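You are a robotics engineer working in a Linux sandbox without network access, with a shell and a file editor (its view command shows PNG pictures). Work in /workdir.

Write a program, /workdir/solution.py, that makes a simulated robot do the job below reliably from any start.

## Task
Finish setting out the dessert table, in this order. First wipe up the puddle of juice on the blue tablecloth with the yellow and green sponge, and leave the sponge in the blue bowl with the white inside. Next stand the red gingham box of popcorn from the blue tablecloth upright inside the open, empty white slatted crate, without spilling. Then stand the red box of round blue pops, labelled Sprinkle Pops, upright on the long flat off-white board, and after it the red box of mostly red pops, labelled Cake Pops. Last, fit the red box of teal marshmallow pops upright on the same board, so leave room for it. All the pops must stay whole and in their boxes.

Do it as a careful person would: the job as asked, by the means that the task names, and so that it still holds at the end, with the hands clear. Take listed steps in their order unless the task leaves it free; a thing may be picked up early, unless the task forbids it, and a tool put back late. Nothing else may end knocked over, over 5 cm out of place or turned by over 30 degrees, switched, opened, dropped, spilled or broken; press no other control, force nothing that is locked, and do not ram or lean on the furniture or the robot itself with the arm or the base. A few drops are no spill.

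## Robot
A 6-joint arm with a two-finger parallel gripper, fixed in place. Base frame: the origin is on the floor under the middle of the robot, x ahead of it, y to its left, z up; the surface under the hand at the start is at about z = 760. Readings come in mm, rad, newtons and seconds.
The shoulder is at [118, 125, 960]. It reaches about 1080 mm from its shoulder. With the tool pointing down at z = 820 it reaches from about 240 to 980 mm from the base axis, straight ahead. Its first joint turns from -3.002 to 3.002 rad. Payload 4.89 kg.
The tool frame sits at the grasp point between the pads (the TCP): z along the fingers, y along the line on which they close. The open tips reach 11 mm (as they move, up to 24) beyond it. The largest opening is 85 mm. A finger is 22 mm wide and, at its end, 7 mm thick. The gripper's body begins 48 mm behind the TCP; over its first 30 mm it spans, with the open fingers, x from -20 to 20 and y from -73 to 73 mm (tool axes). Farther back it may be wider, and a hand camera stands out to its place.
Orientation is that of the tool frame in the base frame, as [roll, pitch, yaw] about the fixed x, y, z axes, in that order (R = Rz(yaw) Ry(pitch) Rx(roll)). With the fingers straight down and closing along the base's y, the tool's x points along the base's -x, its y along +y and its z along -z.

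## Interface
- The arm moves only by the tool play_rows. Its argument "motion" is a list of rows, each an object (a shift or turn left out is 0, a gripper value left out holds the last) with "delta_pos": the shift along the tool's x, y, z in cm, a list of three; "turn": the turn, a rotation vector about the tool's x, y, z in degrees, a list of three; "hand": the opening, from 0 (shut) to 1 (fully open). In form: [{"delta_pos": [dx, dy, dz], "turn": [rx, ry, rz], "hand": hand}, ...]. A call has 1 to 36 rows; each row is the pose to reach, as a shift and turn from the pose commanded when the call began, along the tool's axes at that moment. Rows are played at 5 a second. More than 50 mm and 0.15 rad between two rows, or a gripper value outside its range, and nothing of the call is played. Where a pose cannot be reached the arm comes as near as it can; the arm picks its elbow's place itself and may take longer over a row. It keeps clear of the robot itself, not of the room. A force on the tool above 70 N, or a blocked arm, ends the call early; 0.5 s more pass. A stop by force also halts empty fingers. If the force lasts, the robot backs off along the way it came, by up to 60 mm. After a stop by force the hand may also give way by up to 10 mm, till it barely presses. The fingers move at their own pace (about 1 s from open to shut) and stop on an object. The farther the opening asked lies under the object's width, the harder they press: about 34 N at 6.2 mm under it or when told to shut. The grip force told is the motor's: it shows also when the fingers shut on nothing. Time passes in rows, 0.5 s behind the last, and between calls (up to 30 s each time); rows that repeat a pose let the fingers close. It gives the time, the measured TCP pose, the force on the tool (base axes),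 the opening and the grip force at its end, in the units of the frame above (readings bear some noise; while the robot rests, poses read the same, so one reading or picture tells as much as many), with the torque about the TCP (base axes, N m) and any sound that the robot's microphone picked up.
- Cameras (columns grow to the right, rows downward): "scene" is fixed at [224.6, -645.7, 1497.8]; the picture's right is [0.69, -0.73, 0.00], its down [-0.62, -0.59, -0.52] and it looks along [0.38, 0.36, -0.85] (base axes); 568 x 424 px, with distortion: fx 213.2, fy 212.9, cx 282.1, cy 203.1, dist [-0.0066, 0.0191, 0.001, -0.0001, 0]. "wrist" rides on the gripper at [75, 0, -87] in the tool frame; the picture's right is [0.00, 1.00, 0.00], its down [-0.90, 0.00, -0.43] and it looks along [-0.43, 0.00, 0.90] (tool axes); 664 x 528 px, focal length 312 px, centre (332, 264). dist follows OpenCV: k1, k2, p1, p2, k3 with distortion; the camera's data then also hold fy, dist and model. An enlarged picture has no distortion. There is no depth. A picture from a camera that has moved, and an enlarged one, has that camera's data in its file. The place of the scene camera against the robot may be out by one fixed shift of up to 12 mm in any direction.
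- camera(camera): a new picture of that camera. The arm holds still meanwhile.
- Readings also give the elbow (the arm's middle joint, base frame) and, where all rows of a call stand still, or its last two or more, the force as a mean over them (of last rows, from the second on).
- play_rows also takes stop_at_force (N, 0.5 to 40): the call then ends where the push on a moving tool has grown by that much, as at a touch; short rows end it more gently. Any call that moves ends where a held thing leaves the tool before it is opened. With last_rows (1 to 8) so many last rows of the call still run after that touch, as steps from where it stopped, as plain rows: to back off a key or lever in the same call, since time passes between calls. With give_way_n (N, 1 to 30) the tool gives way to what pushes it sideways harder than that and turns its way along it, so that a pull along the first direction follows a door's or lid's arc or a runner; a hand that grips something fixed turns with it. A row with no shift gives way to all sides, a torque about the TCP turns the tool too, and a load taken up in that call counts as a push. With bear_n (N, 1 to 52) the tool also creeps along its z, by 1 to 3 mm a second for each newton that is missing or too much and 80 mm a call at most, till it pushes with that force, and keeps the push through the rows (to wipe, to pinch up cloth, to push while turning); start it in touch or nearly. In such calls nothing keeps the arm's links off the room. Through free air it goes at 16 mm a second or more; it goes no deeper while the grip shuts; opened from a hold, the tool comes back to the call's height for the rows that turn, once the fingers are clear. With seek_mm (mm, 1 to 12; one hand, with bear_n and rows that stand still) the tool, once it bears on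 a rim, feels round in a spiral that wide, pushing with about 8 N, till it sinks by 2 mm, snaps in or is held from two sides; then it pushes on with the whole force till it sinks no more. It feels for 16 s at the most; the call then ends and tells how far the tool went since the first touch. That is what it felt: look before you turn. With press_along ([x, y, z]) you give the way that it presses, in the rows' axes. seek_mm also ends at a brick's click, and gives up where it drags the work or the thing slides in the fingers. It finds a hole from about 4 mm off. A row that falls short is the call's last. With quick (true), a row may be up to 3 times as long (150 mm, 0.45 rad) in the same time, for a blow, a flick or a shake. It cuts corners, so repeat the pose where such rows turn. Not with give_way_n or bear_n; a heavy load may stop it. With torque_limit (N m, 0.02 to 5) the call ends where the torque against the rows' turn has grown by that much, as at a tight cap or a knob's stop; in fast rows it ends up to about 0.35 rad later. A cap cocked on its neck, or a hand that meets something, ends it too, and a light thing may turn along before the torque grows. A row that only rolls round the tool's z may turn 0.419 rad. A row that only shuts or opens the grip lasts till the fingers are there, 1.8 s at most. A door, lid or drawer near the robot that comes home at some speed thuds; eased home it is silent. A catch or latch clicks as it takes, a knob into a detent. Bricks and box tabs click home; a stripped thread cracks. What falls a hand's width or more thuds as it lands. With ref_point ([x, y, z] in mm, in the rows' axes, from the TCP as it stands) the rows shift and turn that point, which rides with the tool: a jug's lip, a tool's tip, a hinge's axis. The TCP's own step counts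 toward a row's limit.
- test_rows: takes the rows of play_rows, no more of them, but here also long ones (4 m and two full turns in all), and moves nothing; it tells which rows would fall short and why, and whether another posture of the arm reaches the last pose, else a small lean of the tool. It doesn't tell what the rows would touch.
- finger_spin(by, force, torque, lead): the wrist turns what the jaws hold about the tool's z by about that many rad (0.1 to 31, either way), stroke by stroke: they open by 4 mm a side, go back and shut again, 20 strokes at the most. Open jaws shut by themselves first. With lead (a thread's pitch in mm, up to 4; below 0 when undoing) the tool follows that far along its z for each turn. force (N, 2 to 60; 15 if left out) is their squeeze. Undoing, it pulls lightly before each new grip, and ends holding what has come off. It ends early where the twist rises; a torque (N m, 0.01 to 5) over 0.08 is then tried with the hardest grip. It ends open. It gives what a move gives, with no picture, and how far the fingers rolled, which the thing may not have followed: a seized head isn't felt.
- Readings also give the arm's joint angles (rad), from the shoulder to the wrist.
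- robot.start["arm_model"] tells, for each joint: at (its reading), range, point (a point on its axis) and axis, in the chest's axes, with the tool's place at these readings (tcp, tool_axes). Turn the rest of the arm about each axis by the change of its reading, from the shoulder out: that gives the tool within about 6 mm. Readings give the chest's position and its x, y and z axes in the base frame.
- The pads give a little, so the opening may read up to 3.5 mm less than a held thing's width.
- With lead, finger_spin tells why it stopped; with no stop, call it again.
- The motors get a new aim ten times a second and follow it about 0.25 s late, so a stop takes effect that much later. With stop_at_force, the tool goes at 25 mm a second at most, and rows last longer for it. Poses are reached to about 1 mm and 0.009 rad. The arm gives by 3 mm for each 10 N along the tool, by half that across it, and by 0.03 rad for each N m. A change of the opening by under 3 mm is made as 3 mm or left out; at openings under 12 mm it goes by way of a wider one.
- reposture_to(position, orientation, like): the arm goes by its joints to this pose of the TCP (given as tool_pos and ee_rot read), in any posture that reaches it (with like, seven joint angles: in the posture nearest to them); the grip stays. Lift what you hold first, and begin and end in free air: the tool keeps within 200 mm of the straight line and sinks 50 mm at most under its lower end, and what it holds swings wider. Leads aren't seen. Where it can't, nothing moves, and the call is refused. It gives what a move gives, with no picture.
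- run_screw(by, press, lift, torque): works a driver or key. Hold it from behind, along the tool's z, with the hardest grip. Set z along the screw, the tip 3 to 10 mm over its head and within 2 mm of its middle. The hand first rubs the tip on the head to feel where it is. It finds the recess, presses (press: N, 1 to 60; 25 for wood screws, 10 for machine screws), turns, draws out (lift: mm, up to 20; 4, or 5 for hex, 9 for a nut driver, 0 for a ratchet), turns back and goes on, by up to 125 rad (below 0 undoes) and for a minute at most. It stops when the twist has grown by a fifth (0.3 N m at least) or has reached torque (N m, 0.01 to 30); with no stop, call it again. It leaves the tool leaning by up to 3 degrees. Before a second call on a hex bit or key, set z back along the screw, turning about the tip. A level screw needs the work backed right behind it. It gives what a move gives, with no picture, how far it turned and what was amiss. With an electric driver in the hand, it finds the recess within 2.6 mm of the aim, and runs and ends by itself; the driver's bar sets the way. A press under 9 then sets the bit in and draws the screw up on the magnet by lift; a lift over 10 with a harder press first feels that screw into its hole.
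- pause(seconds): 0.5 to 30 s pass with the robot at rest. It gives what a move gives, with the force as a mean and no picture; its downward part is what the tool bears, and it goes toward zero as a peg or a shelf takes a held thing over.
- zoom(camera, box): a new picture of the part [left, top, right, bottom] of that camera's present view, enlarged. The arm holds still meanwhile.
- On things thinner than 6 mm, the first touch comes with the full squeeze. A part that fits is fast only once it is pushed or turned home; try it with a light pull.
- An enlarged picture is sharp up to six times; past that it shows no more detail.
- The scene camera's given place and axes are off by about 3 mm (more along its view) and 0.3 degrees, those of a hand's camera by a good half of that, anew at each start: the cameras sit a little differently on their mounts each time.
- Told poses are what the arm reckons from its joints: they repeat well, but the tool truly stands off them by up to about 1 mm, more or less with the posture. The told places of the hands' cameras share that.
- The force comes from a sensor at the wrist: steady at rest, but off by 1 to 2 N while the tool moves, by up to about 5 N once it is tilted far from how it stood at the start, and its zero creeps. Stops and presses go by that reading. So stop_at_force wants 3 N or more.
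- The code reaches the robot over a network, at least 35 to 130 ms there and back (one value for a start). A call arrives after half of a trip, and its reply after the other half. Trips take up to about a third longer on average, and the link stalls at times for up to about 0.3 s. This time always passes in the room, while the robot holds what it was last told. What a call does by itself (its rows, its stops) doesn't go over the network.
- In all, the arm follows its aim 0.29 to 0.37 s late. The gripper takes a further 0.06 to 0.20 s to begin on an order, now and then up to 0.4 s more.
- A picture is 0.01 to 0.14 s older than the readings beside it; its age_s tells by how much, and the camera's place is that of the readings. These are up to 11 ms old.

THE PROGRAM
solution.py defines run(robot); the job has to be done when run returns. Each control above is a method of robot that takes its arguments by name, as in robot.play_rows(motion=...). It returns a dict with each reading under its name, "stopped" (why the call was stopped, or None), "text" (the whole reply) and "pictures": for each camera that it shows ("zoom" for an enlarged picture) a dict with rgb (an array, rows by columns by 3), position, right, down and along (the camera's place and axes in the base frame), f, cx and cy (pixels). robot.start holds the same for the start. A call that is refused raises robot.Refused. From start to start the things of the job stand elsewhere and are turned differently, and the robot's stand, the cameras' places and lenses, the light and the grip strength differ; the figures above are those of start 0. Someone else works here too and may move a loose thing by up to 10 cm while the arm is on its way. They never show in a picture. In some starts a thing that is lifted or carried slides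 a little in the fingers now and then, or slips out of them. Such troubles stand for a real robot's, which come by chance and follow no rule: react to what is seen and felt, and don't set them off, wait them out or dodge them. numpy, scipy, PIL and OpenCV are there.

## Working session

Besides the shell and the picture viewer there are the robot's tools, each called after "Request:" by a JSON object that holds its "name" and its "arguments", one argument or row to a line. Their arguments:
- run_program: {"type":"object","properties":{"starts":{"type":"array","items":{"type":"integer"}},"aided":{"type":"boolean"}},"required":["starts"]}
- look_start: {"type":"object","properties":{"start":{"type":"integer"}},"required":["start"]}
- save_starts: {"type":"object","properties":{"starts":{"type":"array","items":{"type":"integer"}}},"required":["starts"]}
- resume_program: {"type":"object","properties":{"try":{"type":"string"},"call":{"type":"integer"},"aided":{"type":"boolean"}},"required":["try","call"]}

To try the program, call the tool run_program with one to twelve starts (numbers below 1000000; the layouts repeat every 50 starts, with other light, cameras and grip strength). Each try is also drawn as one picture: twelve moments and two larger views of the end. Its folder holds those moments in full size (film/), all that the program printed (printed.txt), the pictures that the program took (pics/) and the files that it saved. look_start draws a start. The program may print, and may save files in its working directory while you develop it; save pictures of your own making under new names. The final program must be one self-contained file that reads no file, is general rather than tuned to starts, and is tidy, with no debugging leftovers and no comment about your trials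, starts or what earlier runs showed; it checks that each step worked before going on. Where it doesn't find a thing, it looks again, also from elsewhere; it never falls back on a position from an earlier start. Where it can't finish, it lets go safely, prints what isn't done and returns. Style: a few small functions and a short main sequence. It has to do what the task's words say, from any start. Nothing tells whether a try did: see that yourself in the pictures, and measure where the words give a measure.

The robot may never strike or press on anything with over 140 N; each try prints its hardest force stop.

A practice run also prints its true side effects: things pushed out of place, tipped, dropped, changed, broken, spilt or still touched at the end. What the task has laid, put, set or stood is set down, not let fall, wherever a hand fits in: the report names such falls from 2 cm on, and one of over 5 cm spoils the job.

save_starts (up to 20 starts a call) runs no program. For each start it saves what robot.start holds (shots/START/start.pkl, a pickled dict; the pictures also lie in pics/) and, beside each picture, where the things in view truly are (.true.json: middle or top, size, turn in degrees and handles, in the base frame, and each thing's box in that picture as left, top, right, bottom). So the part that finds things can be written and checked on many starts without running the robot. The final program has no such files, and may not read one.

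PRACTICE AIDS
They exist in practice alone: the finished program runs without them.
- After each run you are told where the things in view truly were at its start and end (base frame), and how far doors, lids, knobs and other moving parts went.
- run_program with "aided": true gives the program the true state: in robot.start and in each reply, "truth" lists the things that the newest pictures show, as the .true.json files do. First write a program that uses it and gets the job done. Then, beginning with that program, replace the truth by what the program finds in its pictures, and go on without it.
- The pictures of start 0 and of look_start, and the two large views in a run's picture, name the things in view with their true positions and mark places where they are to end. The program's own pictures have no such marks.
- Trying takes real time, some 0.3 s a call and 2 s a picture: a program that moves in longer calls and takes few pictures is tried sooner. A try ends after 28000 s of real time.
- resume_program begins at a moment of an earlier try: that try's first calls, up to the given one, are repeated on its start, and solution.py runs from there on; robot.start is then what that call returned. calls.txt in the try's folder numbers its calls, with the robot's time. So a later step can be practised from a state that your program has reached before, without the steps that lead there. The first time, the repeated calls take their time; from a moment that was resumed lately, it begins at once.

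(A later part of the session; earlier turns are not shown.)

```bash
cd /workdir; cat src/a_head.py src/d_act.py
```

```text
"""Set out the dessert table: wipe up the juice, then put away the popcorn and the pops.

Everything is found with the wrist camera, by fitting the things' known shapes to its
pictures. Lengths are in mm and angles in degrees. A pose is a 4 x 4 matrix in the base
frame; a thing's origin is the middle of its underside, with x along its length.
"""
import copy
import functools
import itertools
from collections import defaultdict, namedtuple

import cv2
import numpy as np
from scipy import ndimage

TABLE = 760.0
BASE = np.array([60.0, 0.0, 960.0])
OPEN = 85.0

# shade: the colour mask in which a thing's edges show; least: the match that it takes to
# count as found; floor: the height at which it carries another thing; heads: the middles of
# its pops, with the label facing +y.
Kind = namedtuple('Kind', 'size shade least floor heads', defaults=(0, ()))
KINDS = {
    'bowl': Kind((248, 248, 100), 'solid', 0.47, floor=8),
    'crate': Kind((395, 154, 133), 'bright', 0.33, floor=6),
    'board': Kind((370, 116, 9), 'solid', 0.2, floor=9),
    'sponge': Kind((90, 60, 32), 'green', 0.35),
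    'marshmallow pops': Kind((110, 68, 112), 'red', 0.24, heads=(
        (-67, 20, 155), (-32, 19, 145), (-2, 20, 157), (32, 20, 156), (67, 19, 145),
        (-52, -23, 158), (-19, -24, 163), (17, -22, 158), (50, -21, 151))),
    'cake pops': Kind((110, 68, 112), 'red', 0.24, heads=(
        (6, 20, 133), (69, 20, 149), (-42, -22, 152), (6, -21, 151), (54, -21, 151))),
    'sprinkle pops': Kind((105, 68, 112), 'red', 0.24, heads=(
        (-34, 23, 153), (11, 21, 142), (-19, -29, 172), (23, -28, 173), (66, -28, 178))),
    'popcorn': Kind((106, 61, 163), 'popcorn', 0.09),
}
POPS = ('sprinkle pops', 'cake pops', 'marshmallow pops')
BOXES = ('popcorn',) + POPS
HOMES = {'sponge': 'bowl', 'popcorn': 'crate', **dict.fromkeys(POPS, 'board')}
HEAD_RADIUS = 18
STRIPE = (39, 75)
WALL = 10
CLUTTER_HEIGHT = 80

CELL = 4.0
GRID = np.stack(np.meshgrid(np.arange(-300, 1300, CELL), np.arange(-1200, 1200, CELL), [TABLE],
                            indexing='ij'), -1)[:, :, 0]
RANGE = np.linalg.norm((GRID - BASE)[..., :2], axis=-1)


class Trouble(Exception):
    """A step did not go as planned."""


# ---------------------------------------------------------------- geometry

def rotation(vector):
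    return cv2.Rodrigues(np.radians(vector))[0]


def frame(position=(0, 0, 0), **turns):
    """A pose at `position`, turned about the named fixed axes in the order given."""
    pose = np.eye(4)
    for axis, angle in turns.items():
        pose[:3, :3] = rotation([float(angle) * (axis == name) for name in 'xyz']) @ pose[:3, :3]
    pose[:3, 3] = position
    return pose


def tool(position, heading, lean=0.0):
    """A tool pose with the fingers down, leaning towards `heading`; the camera trails."""
    return frame(position, y=180 - lean, z=heading)


def polar(radius, azimuth, z):
    angle = np.radians(azimuth)
    return np.array([BASE[0] + radius * np.cos(angle), BASE[1] + radius * np.sin(angle), z])


def bearing(vector):
    return np.degrees(np.arctan2(vector[1], vector[0]))


def lifted(pose, rise):
    return frame((0, 0, rise)) @ pose


def raised(pose, z):
    """The pose at a height of at least z."""
    return lifted(pose, max(0, z - pose[2, 3]))


def backed(pose, distance):
    return pose @ frame((0, 0, -distance))


def transform(poses, points):
    """Points of shape (m, 3) as placed by one pose or by a stack of them."""
    return np.asarray(points) @ np.swapaxes(poses[..., :3, :3], -1, -2) + poses[..., None, :3, 3]


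def turn_between(a, b):
    return np.degrees(cv2.Rodrigues(a[:3, :3].T @ b[:3, :3])[0].ravel())


def shift(a, b):
    return np.linalg.norm(a[:3, 3] - b[:3, 3])


def gap(a, b):
    """How far two poses lie apart, a degree counting as 6 mm."""
    return max(shift(a, b), 6 * np.linalg.norm(turn_between(a, b)))


def blend(a, b, share):
    pose = frame(a[:3, 3] + share * (b[:3, 3] - a[:3, 3]))
    pose[:3, :3] = a[:3, :3] @ rotation(share * turn_between(a, b))
    return pose


def subdivide(way, step):
    poses = [way[0]]
    for a, b in zip(way, way[1:]):
        count = int(np.ceil(gap(a, b) / step - 1e-6))
        poses += [b if k == count else blend(a, b, k / count) for k in range(1, count + 1)]
    return poses


def lattice(*axes):
    return np.array(list(itertools.product(*axes)), float)


def offsets(shifts, angles, axis):
    """A stack of poses: every shift with every turn about one axis."""
    turns = np.array([frame(**{axis: angle}) for angle in angles])
    poses = np.tile(turns, (len(shifts), 1, 1))
    poses[:, :3, 3] = np.repeat(shifts, len(turns), axis=0)
    return poses


def cells(points):
    """The indices of the grid cells under some points."""
    indices = np.rint((points - GRID[0, 0])[:, :2] / CELL).clip(0, np.array(RANGE.shape) - 1)
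    return tuple(indices.astype(int).T)


def outside(name, pose, points):
    """How far points lie outside a thing's outline as seen from above; negative within."""
    length, width, _ = KINDS[name].size
    local = abs((points - pose[:3, 3]) @ pose[:3, :2])
    if name == 'bowl':
        return np.linalg.norm(local, axis=-1) - length / 2
    beyond = local - (length / 2, width / 2)
    return np.linalg.norm(beyond.clip(0), axis=-1) + beyond.max(axis=-1).clip(max=0)


# ---------------------------------------------------------------- moving

class Arm:
    """The robot, driven by poses in the base frame."""

    def __init__(self, robot):
        self.robot, self.reading, self.opening, self.hold = robot, robot.start, OPEN, None

    @property
    def pose(self):
        roll, pitch, yaw = np.degrees(self.reading['ee_rot'])
        return frame(self.reading['tool_pos'], x=roll, y=pitch, z=yaw)

    def look(self):
        picture = self.robot.camera(camera='wrist')['pictures']['wrist']
        return View(picture, self.hold.corners(self.pose) if self.hold else None)

    def play(self, poses, opening=None, **options):
        """One call of rows; whether it was stopped early."""
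        rows = [{'delta_pos': list(transform(np.linalg.inv(self.pose), pose[None, :3, 3])[0] / 10),
                 'turn': list(turn_between(self.pose, pose))} for pose in poses]
        if opening is not None:
            self.opening, rows = opening, [{**row, 'hand': opening / OPEN} for row in rows]
        self.reading = self.robot.play_rows(motion=rows, **options)
        if self.hold and self.reading['gripper_force'] < 2.5:
            self.reading = {**self.robot.pause(seconds=1), 'stopped': self.reading['stopped']}
        if self.hold and self.reading['gripper_force'] < 2.5:
            name, self.hold = self.hold.name, None
            raise Trouble(f'the {name} slipped out of the fingers')
        return bool(self.reading['stopped'])

    def glide(self, way, speed, **options):
        """Go through the poses with a soft start and end; whether it was stopped early."""
        way = [self.pose, *way]
        marks = np.cumsum([0] + [gap(a, b) + 1e-3 for a, b in zip(way, way[1:])])
        calls = int(np.ceil(marks[-1] / speed / 6))
        count = int(np.ceil(marks[-1] / speed / calls * 5)) + 2
        pace = np.minimum(np.minimum(np.arange(count), np.arange(count)[::-1]) + 1, 3)
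        for call in range(calls):
            along = (call + np.cumsum(pace) / pace.sum()) / calls * marks[-1]
            places = np.interp(along, marks, np.arange(len(way))).clip(max=len(way) - 1 - 1e-9)
            if self.play([blend(way[int(k)], way[int(k) + 1], k % 1) for k in places], **options):
                return True
        return False

    def move(self, *way, speed=220, **options):
        stopped = self.glide(way, speed, **options)
        if stopped or gap(self.pose, way[-1]) > 20:
            reason = self.reading['stopped'] or 'it fell short'
            raise Trouble(f'the arm did not get through: {reason}')

    def feel(self, pose, speed):
        """Go towards a pose until something is touched; whether it was."""
        return self.glide([pose], speed, stop_at_force=4.5)

    def squeeze(self, force):
        """Close step by step until the grip is firm enough, and no firmer."""
        for _ in range(4):
            self.play([self.pose], self.opening - 3.05)
            if self.reading['gripper_force'] >= force:
                break
        return self.reading['gripper_force'] > force / 2

    def release(self):
        self.hold = None
        self.play([self.pose], OPEN)


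def way_to(arm, world, pose):
    way = world.route(arm.pose, pose)
    if way is None:
        raise Trouble('there is no free way for the arm')
    return way[1:]


def withdraw(arm, world, name):
    """Draw the open fingers straight back from a thing."""
    for reach in range(STANDOFF, 20, -20):
        if world.clearance([backed(arm.pose, 10), backed(arm.pose, reach)], name) > 0:
            return arm.move(backed(arm.pose, reach), speed=80)


def look_over(arm, world, attempt):
    """Pictures of the table from a near and a far arc; each attempt uses other places."""
    arm.move(*way_to(arm, world, tool(polar(400, 0, 1220), 0, -25)))
    views = [arm.look()]
    table = tablecloth(views)[1]
    ahead = bearing(GRID[table & (RANGE < RANGE[table].min() + 60)].mean(axis=0) - BASE)
    ahead += (0, 9, -5)[attempt % 3]
    inset = (0, 50, 25)[attempt % 3]
    poses = [tool(polar(450 + inset, ahead + turn, 1220), ahead + turn, -5)
             for turn in (-35, -5, 25, 55)]
    poses += [tool(polar(790 - inset, ahead + turn, 1200), ahead + turn + 190, -28)
              for turn in (32, 12, -8, -28)]
    for pose in poses:
        if way := world.route(arm.pose, pose):
            arm.glide(way[1:], 220)
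            views.append(arm.look())
    return views


def survey(arm, world, attempt):
    world.update(look_over(arm, world, attempt))
    if world.missing():
        raise Trouble(f"not found: {', '.join(world.missing())}")


def check_table(arm, world):
    """A new picture, in which all must still stand where it was."""
    view = arm.look()
    world.latest = [*world.latest[-2:], view]
    if moved := world.moved([view]):
        world.lose(moved[0])
    return view


def sight(arm, world, name, close_views):
    """Look at a thing from where the hand is, and bring its pose up to date."""
    close_views.append(check_table(arm, world))
    known = world.things[name]
    close = fit(name, known, close_views)
    pose = fit(name, known, close_views + world.views, (6, 3, 3, 2))
    if quality(name, pose, close_views, 6) < 0.85 * quality(name, close, close_views, 6):
        pose = close
    if quality(name, pose, close_views) < 0.25 or gap(pose, known) > 70 or shift(pose, known) > 20:
        world.lose(name)
    world.things[name] = pose


def watch(arm, world, view):
    """Follow a held box in a picture, unless other things screen it; whether all looks well."""
    hold = arm.hold
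    face = transform(hold.pose(arm.pose), hold.face[::10])
    if hold.name not in BOXES or world.screened(hold.name, face, view).mean() > 0.25:
        return True
    return hold.follow(view, arm.pose)


# ---------------------------------------------------------------- the job

def grasp(arm, world, name, grip):
    """Slip the open fingers round a thing and grip it."""
    arm.move(world.things[name] @ grip, speed=25, stop_at_force=7)
    opening, force = (46, 7) if name == 'sponge' else (KINDS[name].size[1] - 1, 18)
    arm.play([arm.pose], opening)
    if not arm.squeeze(force):
        raise Trouble(f'the fingers missed the {name}')
    arm.hold = Hold(name, world.things.pop(name), arm.pose)
    watch(arm, world, arm.look())


def pick(arm, world, name, grip):
    """Close in on a thing, looking again on the way, and grip it."""
    take = world.things[name] @ grip
    world.tried.append(take)
    far = backed(take, FAR)
    roomy = world.clearance([far, take], name) > 15 and world.route(arm.pose, far)
    *across, entry = way_to(arm, world, far if roomy else backed(take, STANDOFF))
    arm.move(*across)
    check_table(arm, world)
    arm.move(entry, speed=20, stop_at_force=5)
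    close_views = []
    for stop in (STANDOFF, CLOSE) if roomy else (CLOSE,):
        sight(arm, world, name, close_views)
        arm.move(backed(world.things[name] @ grip, stop), speed=120)
    sight(arm, world, name, close_views)
    grasp(arm, world, name, grip)


def legs(hold, way):
    """A way in short legs, each with its pace. Near the table a box goes slowly, so that the
    hand would not run into it after a slip."""
    ceiling = TABLE + hold.planned[2, 3] + 2 * HOVER if hold.name in BOXES else 0
    for low, stretch in itertools.groupby(subdivide(way, 30)[1:], lambda at: at[2, 3] < ceiling):
        stretch = list(stretch)
        for leg in np.array_split(stretch, len(stretch) // (6 if low else 12) + 1):
            yield leg, {'speed': 45, 'stop_at_force': 7} if low else {'speed': 120}


def carry(arm, world, spot, regrips=5):
    """Take the load to just over a spot. If it slides, set it down and grip it anew."""
    hold = arm.hold
    way = world.haul(arm.pose, spot @ hold.planned, hold.name, hold.planned)[1]
    if way is None:
        raise Trouble(f'there is no free way for the {hold.name}')
    for leg, pace in legs(hold, way[:-1]):
        sag = max(0, hold.landing(spot)[0][2, 3] - way[-1][2, 3])
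        arm.move(*lifted(leg, sag), **pace)
        if hold.name in BOXES and arm.reading['gripper_force'] < 16:
            arm.squeeze(16)
        held_well = watch(arm, world, check_table(arm, world)) and not hold.slid()
        if regrips and not held_well and (rest := parking(world, arm.pose, hold)) is not None:
            set_down(arm, world, rest)
            grasp(arm, world, hold.name, hold.planned)
            return carry(arm, world, spot, regrips - 1)


def wipe(arm, world):
    """Rub the held sponge over the puddle until no juice shows."""
    grip = arm.hold.grip
    around = ndimage.binary_dilation(world.puddle, iterations=10)
    for _ in range(4):
        way = plan_wipe(world, grip)
        carry(arm, world, way[0] @ np.linalg.inv(grip))
        if not arm.feel(lifted(way[0], -12), 12):
            raise Trouble('the sponge did not meet the table')
        for stroke in np.reshape(way, (-1, 3, 4, 4)):
            rise = arm.pose[2, 3] - stroke[0][2, 3]
            arm.glide([lifted(pose, rise) for pose in stroke], 70, bear_n=6,
                      press_along=list(-arm.pose[2, :3]))
        middle = frame(GRID[around].mean(axis=0), z=bearing(way[0][:3, 1]) - 90)
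        carry(arm, world, middle @ tool((60, 0, 240), 0) @ np.linalg.inv(grip))
        world.puddle = juice([check_table(arm, world)], around)
        if world.puddle.sum() * CELL ** 2 < 100:
            world.done.add('juice')
            return
    raise Trouble('some juice is left')


def touch_down(arm, world, spot, least_rise, tolerance):
    """Bring the load over a spot and lower it; whether it is then borne about as foreseen."""
    hold, grip = arm.hold, arm.hold.grip
    touch = hold.landing(spot)[0]
    height = arm.pose[2, 3] - touch[2, 3]
    rise = max(15 - height, least_rise)
    arm.move(lifted(arm.pose, rise), lifted(touch, height + rise), speed=60)
    depth = 14 + max(0, (touch - spot @ hold.planned)[2, 3])
    touched = arm.feel(lifted(touch, 8), 25) or arm.feel(lifted(touch, -depth), 10)
    watch(arm, world, arm.look())
    return ((touched or hold.name == 'sponge') and gap(hold.grip, grip) < 22
            and arm.pose[2, 3] - touch[2, 3] < tolerance)


def roll_upright(arm, world, spot):
    """Roll a box that has pivoted in the pads back on its lowest edge; whether it is upright."""
    hold = arm.hold
    if abs(hold.tilt()) > 3:
        way = hold.landing(spot)
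        way[:, :3, 3] += arm.pose[:3, 3] - way[0, :3, 3] - UP
        if not arm.glide(way[1:], 15, stop_at_force=15):
            hold.grip = np.linalg.inv(spot) @ arm.pose
        watch(arm, world, arm.look())
    return abs(hold.tilt()) < 8


def set_down(arm, world, spot):
    """Lower the load until it stands on a spot, and let go."""
    name = arm.hold.name
    for attempt, tolerance in enumerate((8, 12, 35, 35, 35, 35)):
        borne = touch_down(arm, world, spot, 10 * (attempt > 0), tolerance)
        if borne and roll_upright(arm, world, spot):
            break
    if not borne:
        raise Trouble(f'the {name} would not go down on its spot')
    arm.release()
    world.things[name] = spot


def confirm(world, name, view):
    """See that a thing stands upright and well within its home."""
    pose, home = world.things[name], HOMES[name]
    if name == 'popcorn':
        there = gingham_end(pose, view) > 0.35
    else:
        pose = fit(name, pose, [view])
        there = quality(name, pose, [view]) > 0.35
    if not there or outside(home, world.things[home], pose[:3, 3]) > -45:
        raise Trouble(f'the {name} is not seen standing on its spot')
    world.things[name] = pose
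    world.done.add(name)


def put_away(arm, world, name):
    grip, spot = plan(world, name, arm.pose)
    pick(arm, world, name, grip)
    if name == 'sponge' and 'juice' not in world.done:
        wipe(arm, world)
    carry(arm, world, spot)
    if better_elsewhere(HOMES[name], world.things[HOMES[name]], world.latest):
        world.lose(HOMES[name])
    set_down(arm, world, spot)
    withdraw(arm, world, name)
    confirm(world, name, arm.look())


def stand_back(arm, world):
    """Raise the hand high over the board and the crate, and see that all is still in place."""
    ahead = bearing((world.things['board'] + world.things['crate'])[:3, 3] / 2 - BASE)
    arm.move(*way_to(arm, world, tool(polar(780, ahead, 1200), ahead + 190, -28)))
    check_table(arm, world)


def let_go(arm, world, name):
    """Set down what is held, below the hand or where it came from, and draw the hand clear."""
    for _ in range(5):
        try:
            if arm.hold:
                spot = parking(world, arm.pose, arm.hold)
                if spot is None or world.access(name, spot, arm.hold.planned) < 5:
                    carry(arm, world, spot := arm.hold.origin)
                set_down(arm, world, spot)
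            arm.release()
            return withdraw(arm, world, name)
        except (Trouble, arm.robot.Refused) as trouble:
            print(f'While letting go: {trouble}.')
    arm.hold = None
    arm.feel(lifted(arm.pose, TABLE + 30 - arm.pose[2, 3]), 25)
    arm.release()


def run(robot):
    arm, world = Arm(robot), World(robot.start)
    for attempt in range(15):
        name = None
        try:
            survey(arm, world, attempt)
            for name in HOMES:
                if name not in world.done:
                    put_away(arm, world, name)
            name = None
            stand_back(arm, world)
            print('The dessert table is set out.')
            return
        except (Trouble, robot.Refused) as trouble:
            print(f'Looking again: {trouble}.')
            if name:
                let_go(arm, world, name)
    print('Not done:', ', '.join(name for name in ('juice', *HOMES) if name not in world.done))
```

View /workdir/runs/047_start938/film.png

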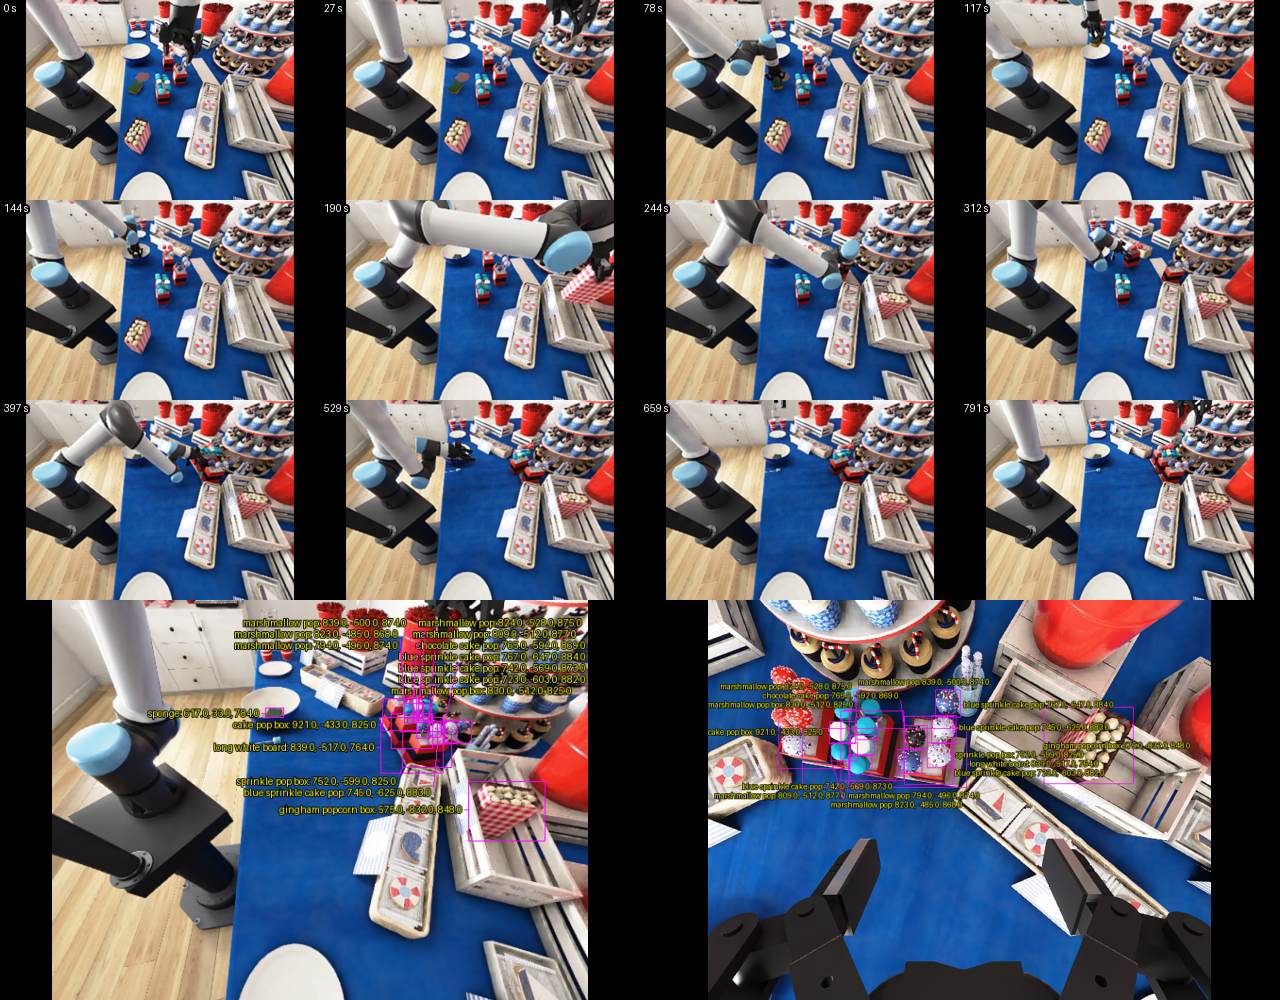

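```bash
cd /workdir; cat src/b_see.py
```

```text
# ---------------------------------------------------------------- seeing

# The right half of the open hand in the wrist picture, in focal lengths from its centre.
HAND_OUTLINE = np.array([(0, 188), (85, 188), (125, 215), (140, 175), (98, 105), (100, 38),
                         (135, 38), (185, 100), (215, 120), (400, 120), (900, 900), (0, 900)]) / 312


def colour_mask(rgb, shade):
    """How far each pixel of a picture shows a shade."""
    r, g, b = cv2.split(cv2.GaussianBlur(np.float32(rgb), (0, 0), 0.7) + 4)
    least, most = np.minimum(np.minimum(r, g), b), np.maximum(np.maximum(r, g), b)
    if shade == 'bright':
        return 2.5 * np.log((least + 10) / (262 - least))
    if shade == 'redness':
        return cv2.GaussianBlur(np.clip(2.5 * (r - g) / (r + g), 0, 1), (0, 0), 1.9)
    if shade == 'gingham':
        checks = (r > 1.15 * g) & (b > 0.9 * g) & (r > b)
        return cv2.morphologyEx(np.uint8(checks), cv2.MORPH_CLOSE, np.ones((11, 11)))
    if shade == 'popcorn':
        cream = np.clip(25 * (g - b) / (g + b) - 0.25, 0, 1) * (g > 0.75 * r)
        return np.clip((r / b - 0.3) / 0.7, 0, 1) * (1 - cv2.GaussianBlur(cream, (0, 0), 1.5) / 2)
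    return {
        'solid': (r > 0.45 * b) | (g > 0.78 * b) | (g < 1.35 * r),
        'red': (r > np.minimum(1.7 * g, g + 80)) & (r > 1.4 * b),
        'green': (g > 1.15 * r) & (g > 1.15 * b),
        'teal': (g > 1.25 * r) & (g > 0.8 * b) & (b > 0.9 * g),
        'pale': (least > 0.6 * most) & (most > 70),
        'pink': (r > 1.1 * g) & (r < 1.9 * g) & (b > 0.85 * g) & (b < 1.4 * g),
    }[shade]


class View:
    """A wrist picture whose colour masks can be read at points in space."""

    def __init__(self, picture, load=None):
        self.rgb, self.position = np.uint8(picture['rgb']), np.array(picture['position'], float)
        focal, centre = picture['f'], np.array([picture['cx'], picture['cy']])
        lens = np.array([(focal, 0, centre[0]), (0, focal, centre[1]), (0, 0, 1)])
        lens = lens @ [picture[axis] for axis in ('right', 'down', 'along')]
        self.projection = np.c_[lens, -lens @ self.position]
        self.hidden = np.zeros(self.rgb.shape[:2], np.uint8)
        for side in (-1, 1):
            cv2.fillPoly(self.hidden, [np.int32(HAND_OUTLINE * (side, 1) * focal + centre)], 1)
        if load is not None:
            outline = np.int32(np.dstack(self.pixels(load)))
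            cv2.fillConvexPoly(self.hidden, cv2.convexHull(outline), 1)

    @functools.lru_cache(maxsize=32)
    def mask(self, shade):
        """A shade's mask, NaN behind the hand and the load; but redness is to show the load."""
        mask = cv2.GaussianBlur(np.float32(colour_mask(self.rgb, shade)), (0, 0), 0.6)
        return mask if shade == 'redness' else np.where(self.hidden, np.float32('nan'), mask)

    def pixels(self, points):
        points = np.float32(points).reshape(-1, points.shape[-2], 3)
        column, row, depth = cv2.split(cv2.transform(points, self.projection))
        return [np.clip(value / np.maximum(depth, 1e-3), -9999, 9999) for value in (column, row)]

    def read(self, shade, points):
        """A mask's values at the points; NaN outside the picture."""
        values = cv2.remap(self.mask(shade), *self.pixels(points), cv2.INTER_LINEAR,
                           borderValue=np.nan)
        return values.reshape(points.shape[:-1])


def average(values, axis=None, prior=1e-6):
    """The mean of the values that are known, drawn towards 0 where they are few."""
    return np.nansum(values, axis) / (np.isfinite(values).sum(axis) + prior)


def share(views, shade, points):
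    return average([view.read(shade, points) for view in views])


def facing(views, point, direction, least):
    """The views that look at a point from about this direction."""
    sights = [view.position - point for view in views]
    return [view for view, sight in zip(views, sights)
            if sight @ direction > least * np.linalg.norm(sight)]


def layer(views, shade, height):
    """What each view shows on the level plane at this height over the table."""
    return np.array([view.read(shade, GRID + (0, 0, height)) for view in views])


def tablecloth(views):
    """Maps of where the cloth is bare, and of the whole table."""
    bare = np.fmin.reduce(layer(views, 'solid', 0)) < 0.5
    patches, _ = ndimage.label(ndimage.binary_opening(bare, iterations=2))
    largest = patches == np.argmax(np.bincount(patches[patches > 0], minlength=1))
    table = np.zeros(bare.shape, np.uint8)
    cv2.fillConvexPoly(table, cv2.convexHull(cv2.findNonZero(np.uint8(largest))), 1)
    return bare, table > 0


def level(x0, x1, y0, y1, z):
    return np.array([(x0, y0, z), (x1, y0, z), (x1, y1, z), (x0, y1, z)], float)


def sides(length, width, low, high):
    ring = level(-length / 2, length / 2, -width / 2, width / 2, 0)
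    return [np.array([a, b, b, a]) + np.outer((low, low, high, high), (0, 0, 1))
            for a, b in zip(ring, np.roll(ring, -1, axis=0))]


def faces(name):
    """The polygons that show in a thing's shade, anticlockwise as seen from outside."""
    length, width, height = KINDS[name].size
    x, y = length / 2, width / 2
    if name in POPS:
        return sides(length, width, 0, STRIPE[0]) + sides(length, width, STRIPE[1], height)
    if name == 'bowl':
        angles = np.linspace(0, 2 * np.pi, 40, endpoint=False)
        return [np.c_[x * np.cos(angles), y * np.sin(angles), np.full(40, height)]]
    if name == 'crate':
        return [level(-x, x, -y, WALL - y, height), level(-x, x, y - WALL, y, height),
                level(-x, WALL - x, -y, y, height), level(x - WALL, x, -y, y, height)]
    top = [level(-x, x, -y, y, height)]
    return top if name == 'sponge' else top + sides(length, width, 0, height)


def edge_points(name):
    """Points on the faces' edges, each with the way inwards, the room there and the normal."""
    found = []
    for face in faces(name):
        normal = np.cross(face[1] - face[0], face[2] - face[1])
        normal /= np.linalg.norm(normal)
        for a, b in zip(face, np.roll(face, -1, axis=0)):
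            length = np.linalg.norm(b - a)
            inwards = np.cross(normal, b - a) / length
            room = ((face - a) @ inwards).max() / 2
            count = round(length / max(12, KINDS[name].size[0] / 20))
            found += [(a + (b - a) * (k + 0.5) / count, inwards, [room], normal)
                      for k in range(count if length > WALL else 0)]
    return [np.array(column) for column in zip(*found)]


EDGES = {name: edge_points(name) for name in KINDS}


def match(name, poses, views, blur):
    """For each pose, how well the shade steps across the thing's visible edges."""
    points, inwards, room, normals = EDGES[name]
    depth = blur * (np.arange(len(points))[:, None] % 3 + 1) / 3
    inner = transform(poses, points + inwards * np.minimum(depth, room))
    outer = transform(poses, points - inwards * depth)
    steps = []
    for view in views:
        sight = view.position - inner
        towards = (sight * (normals @ np.swapaxes(poses[:, :3, :3], 1, 2))).sum(-1)
        step = view.read(KINDS[name].shade, inner) - view.read(KINDS[name].shade, outer)
        step[towards < 0.15 * np.linalg.norm(sight, axis=-1)] = np.nan
        steps.append(np.clip(step, -1, 1))
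    return average(np.hstack(steps), axis=1, prior=12)


def fit(name, pose, views, blurs=(12, 12, 6, 6, 3, 3, 2)):
    """Slide and turn a standing thing until it matches the views."""
    notches = np.array([0, -1, 1, -2, 2])
    for blur in blurs:
        step = notches * blur / 3
        turns = [0] if name == 'bowl' else np.degrees(step / (KINDS[name].size[0] / 2))
        poses = pose @ offsets(lattice(step, step, [0]), turns, 'z')
        pose = poses[np.argmax(match(name, poses, views, blur))]
    return pose


def quality(name, pose, views, blur=12):
    return match(name, pose[None], views, blur)[0]


def better_elsewhere(name, pose, views):
    """Whether a thing matches the views clearly better some way off than near its pose."""
    span = range(-100, 101, 10)
    poses = pose @ offsets(lattice(span, span, [0]), (-6, 0, 6), 'z')
    off = np.linalg.norm(poses[:, :3, 3] - pose[:3, 3], axis=1) > 25
    scores = match(name, poses, views, 12)
    return scores[off].max() > scores[~off].max() + 0.2


def hints(name, views):
    """A map of the table in which the thing stands out, and whether it does so as a ring."""
    height = KINDS[name].size[2]
    if name in POPS:
        low, stripe, high = (layer(views, 'red', z) for z in (20, 57, 93))
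        return average(np.minimum(low, high) - stripe, axis=0).clip(0), True
    if name == 'popcorn':
        prism = np.vstack([layer(views, 'solid', z) for z in (0, 50, 100, height)])
        return tablecloth(views)[1] & (np.fmin.reduce(prism) > 0.5), False
    plane = layer(views, KINDS[name].shade, height)
    least = np.fmin.reduce(plane)
    return np.where(np.isfinite(least), least, np.nanmedian(least)), name == 'crate'


def candidates(name, views, free, count):
    """The poses in the free cells at which the thing's outline best fits its map."""
    plane, ring = hints(name, views)
    length = KINDS[name].size[0]
    span = np.arange(-(length // 1.6 // CELL), length // 1.6 // CELL + 1) * CELL
    yaws = [0] if name == 'bowl' else np.arange(0, 180, 900 / length)
    fits = []
    for yaw in yaws:
        beyond = outside(name, frame(z=yaw), lattice(span, span, [0]))
        beyond += WALL / 2 if name == 'crate' else 0
        plus = abs(beyond) < 6 if ring else abs(beyond + 10) < 10
        minus = ~plus & (abs(beyond) < 18 if ring else abs(beyond - 8) < 8)
        kernel = (plus / plus.sum() - minus / minus.sum()).reshape(len(span), -1)
        fitting = cv2.filter2D(np.float32(plane), -1, np.float32(kernel)) * free
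        fits.append(cv2.dilate(fitting, None)[::3, ::3].copy())
    fits = np.array(fits)
    highest = ndimage.maximum_filter(fits, (9, 3, 3), mode='wrap')
    peaks = map(tuple, np.argwhere((fits == highest) & (fits > 0.01)))
    return [frame(GRID[3 * row, 3 * column], z=yaws[turn])
            for turn, row, column in sorted(peaks, key=lambda peak: -fits[peak])[:count]]


def core(name, pose):
    """Points inside a thing: as long as it stands there, they hide the cloth."""
    length, width, height = KINDS[name].size
    if name == 'bowl':
        return transform(pose, faces(name)[0][::2] * (0.9, 0.9, 1))
    heights = (12, 25, height - 25, height - 12) if name in BOXES else [height - 4]
    inset = 30 if name == 'crate' else 13
    x, y = length / 2 - inset, width / 2 - inset
    return transform(pose, lattice(np.linspace(-x, x, 5), (-y, 0, y), heights))


def likeness(name, pose, views):
    """From 0 to 1: how far a thing of the right shape also has the right colours."""
    if name in POPS:
        return 1
    if name == 'popcorn':
        return min(1, gingham_rim(pose, views) / 0.5)
    return share(views, 'green' if name == 'sponge' else 'pale', core(name, pose))


def flavour(name, pose, views):
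    """How well the pops over a box suit a name: the cake pops are red, the marshmallows teal."""
    top = transform(pose, lattice(np.linspace(-45, 45, 7), (-20, 20), [155]))
    red, teal = share(views, 'red', top), share(views, 'teal', top)
    return (0.15 - red - teal, red, teal)[POPS.index(name)]


def gingham_rim(pose, views):
    """The share of gingham seen where the upper walls of the popcorn box should be."""
    length, width, height = KINDS['popcorn'].size
    rim = np.vstack([lattice(np.linspace(-40, 40, 7), (-width / 2, width / 2), [height - 12]),
                     lattice((-length / 2, length / 2), np.linspace(-20, 20, 5), [height - 12])])
    return share(views, 'gingham', transform(pose, rim))


def gingham_end(pose, view):
    """The share of gingham seen high on the end of the popcorn box that faces the camera."""
    length, _, height = KINDS['popcorn'].size
    end = np.sign((view.position - pose[:3, 3]) @ pose[:3, 0]) * length / 2
    patch = lattice([end], np.linspace(-20, 20, 5), height - np.array([12, 22, 32]))
    return share([view], 'gingham', transform(pose, patch))


def label_forward(pose, views):
    """The pose of a pop box, turned half round if need be so that its label faces +y."""
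    def label_seen(pose):
        label = transform(pose, lattice((-15, 0, 15), [34], (42, 57, 72)))
        return average([view.read('pale', label) - 0.4
                        for view in facing(views, label[4], pose[:3, 1], 0.15)])
    return max((pose, pose @ frame(z=180)), key=label_seen)


def juice(views, where):
    """The cells of the largest patch of juice among the table cells given."""
    pink = average(layer(views, 'pink', 0), axis=0) > 0.5
    patches, count = ndimage.label(ndimage.binary_opening(pink & where))
    if not count:
        return np.zeros_like(where)
    return patches == np.argmax(np.bincount(patches[patches > 0]))


class Hold:
    """A thing in the hand; a box's near end is watched to tell how it slides."""

    def __init__(self, name, origin, hand):
        self.name, self.origin, self.pattern = name, origin, None
        self.grip = self.planned = np.linalg.inv(origin) @ hand
        length, width, height = KINDS[name].size
        end = -np.sign(self.grip[0, 2]) * length / 2
        margin = -3 if name == 'popcorn' else 10
        side, top = width / 2 + margin, height + margin - 2
        self.face = np.random.default_rng(0).uniform((end, -side, -margin), (end, side, top),
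                                                     (1200, 3))
        self.on_box = (abs(self.face[:, 1]) < width / 2 + 4) & (self.face[:, 2] > -8)

    def pose(self, hand):
        return hand @ np.linalg.inv(self.grip)

    def corners(self, hand):
        length, width, height = KINDS[self.name].size
        return transform(self.pose(hand), lattice(
            (-length / 2 - 4, length / 2 + 4), (-width / 2 - 4, width / 2 + 4), (-4, height + 4)))

    def likeness(self, view, pose):
        """How well the end of the box, at this pose, correlates with its first picture."""
        pairs = np.array([self.pattern, view.read('redness', transform(pose, self.face))])
        pairs = pairs[:, np.isfinite(pairs).all(axis=0)]
        a, b = pairs - average(pairs, axis=1)[:, None]
        return a @ b / np.sqrt((a @ a) * (b @ b) + 1e-9) * len(a) / (len(a) + 20)

    def follow(self, view, hand):
        """Bring the grip up to date from a picture; whether the thing was recognised."""
        if self.pattern is None:
            self.pattern = self.on_box * view.read('redness', transform(self.pose(hand), self.face))
            return True
        pivot = frame(self.grip[:3, 3])
        before = self.pose(hand) @ pivot
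        slides = offsets(lattice(range(-12, 13, 4), [0], range(-36, 9, 4)), range(-26, 27, 2), 'y')
        for step in (2, 1, 1, 0.5, 0.5, 0):
            cost = 0.002 * np.linalg.norm(slides[:, :3, 3], axis=1) + 0.05 * abs(slides[:, 0, 2])
            scores = [self.likeness(view, pose) for pose in before @ slides @ np.linalg.inv(pivot)]
            best = np.argmax(scores - cost)
            shifts = np.arange(-2, 3) * step
            slides = offsets(lattice(shifts, [0], shifts), shifts * 0.7, 'y') @ slides[best]
        if recognised := scores[best] > 0.55:
            self.grip = pivot @ np.linalg.inv(before @ slides[0]) @ hand
        return recognised

    def slid(self):
        """Whether the thing has slid so far that it should be taken anew."""
        return shift(self.grip, self.planned) > 10 or abs(self.tilt()) > 10

    def tilt(self):
        """How far the thing has pivoted in the pads."""
        turn = self.planned[:3, :3] @ self.grip[:3, :3].T
        return np.degrees(np.arctan2(turn[0, 2], turn[2, 2]))

    def landing(self, spot):
        """Tool poses from the touch of the thing's lowest edge until it stands flat on a spot."""
        edge = np.array([np.sign(self.tilt()) * KINDS[self.name].size[0] / 2, 0, 0])
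        way = np.array([spot @ frame(edge, y=angle) @ frame(-edge) @ self.grip
                        for angle in np.linspace(self.tilt(), 0, 6)])
        way[:, :3, :3] = (spot @ self.planned)[:3, :3]
        return way
```

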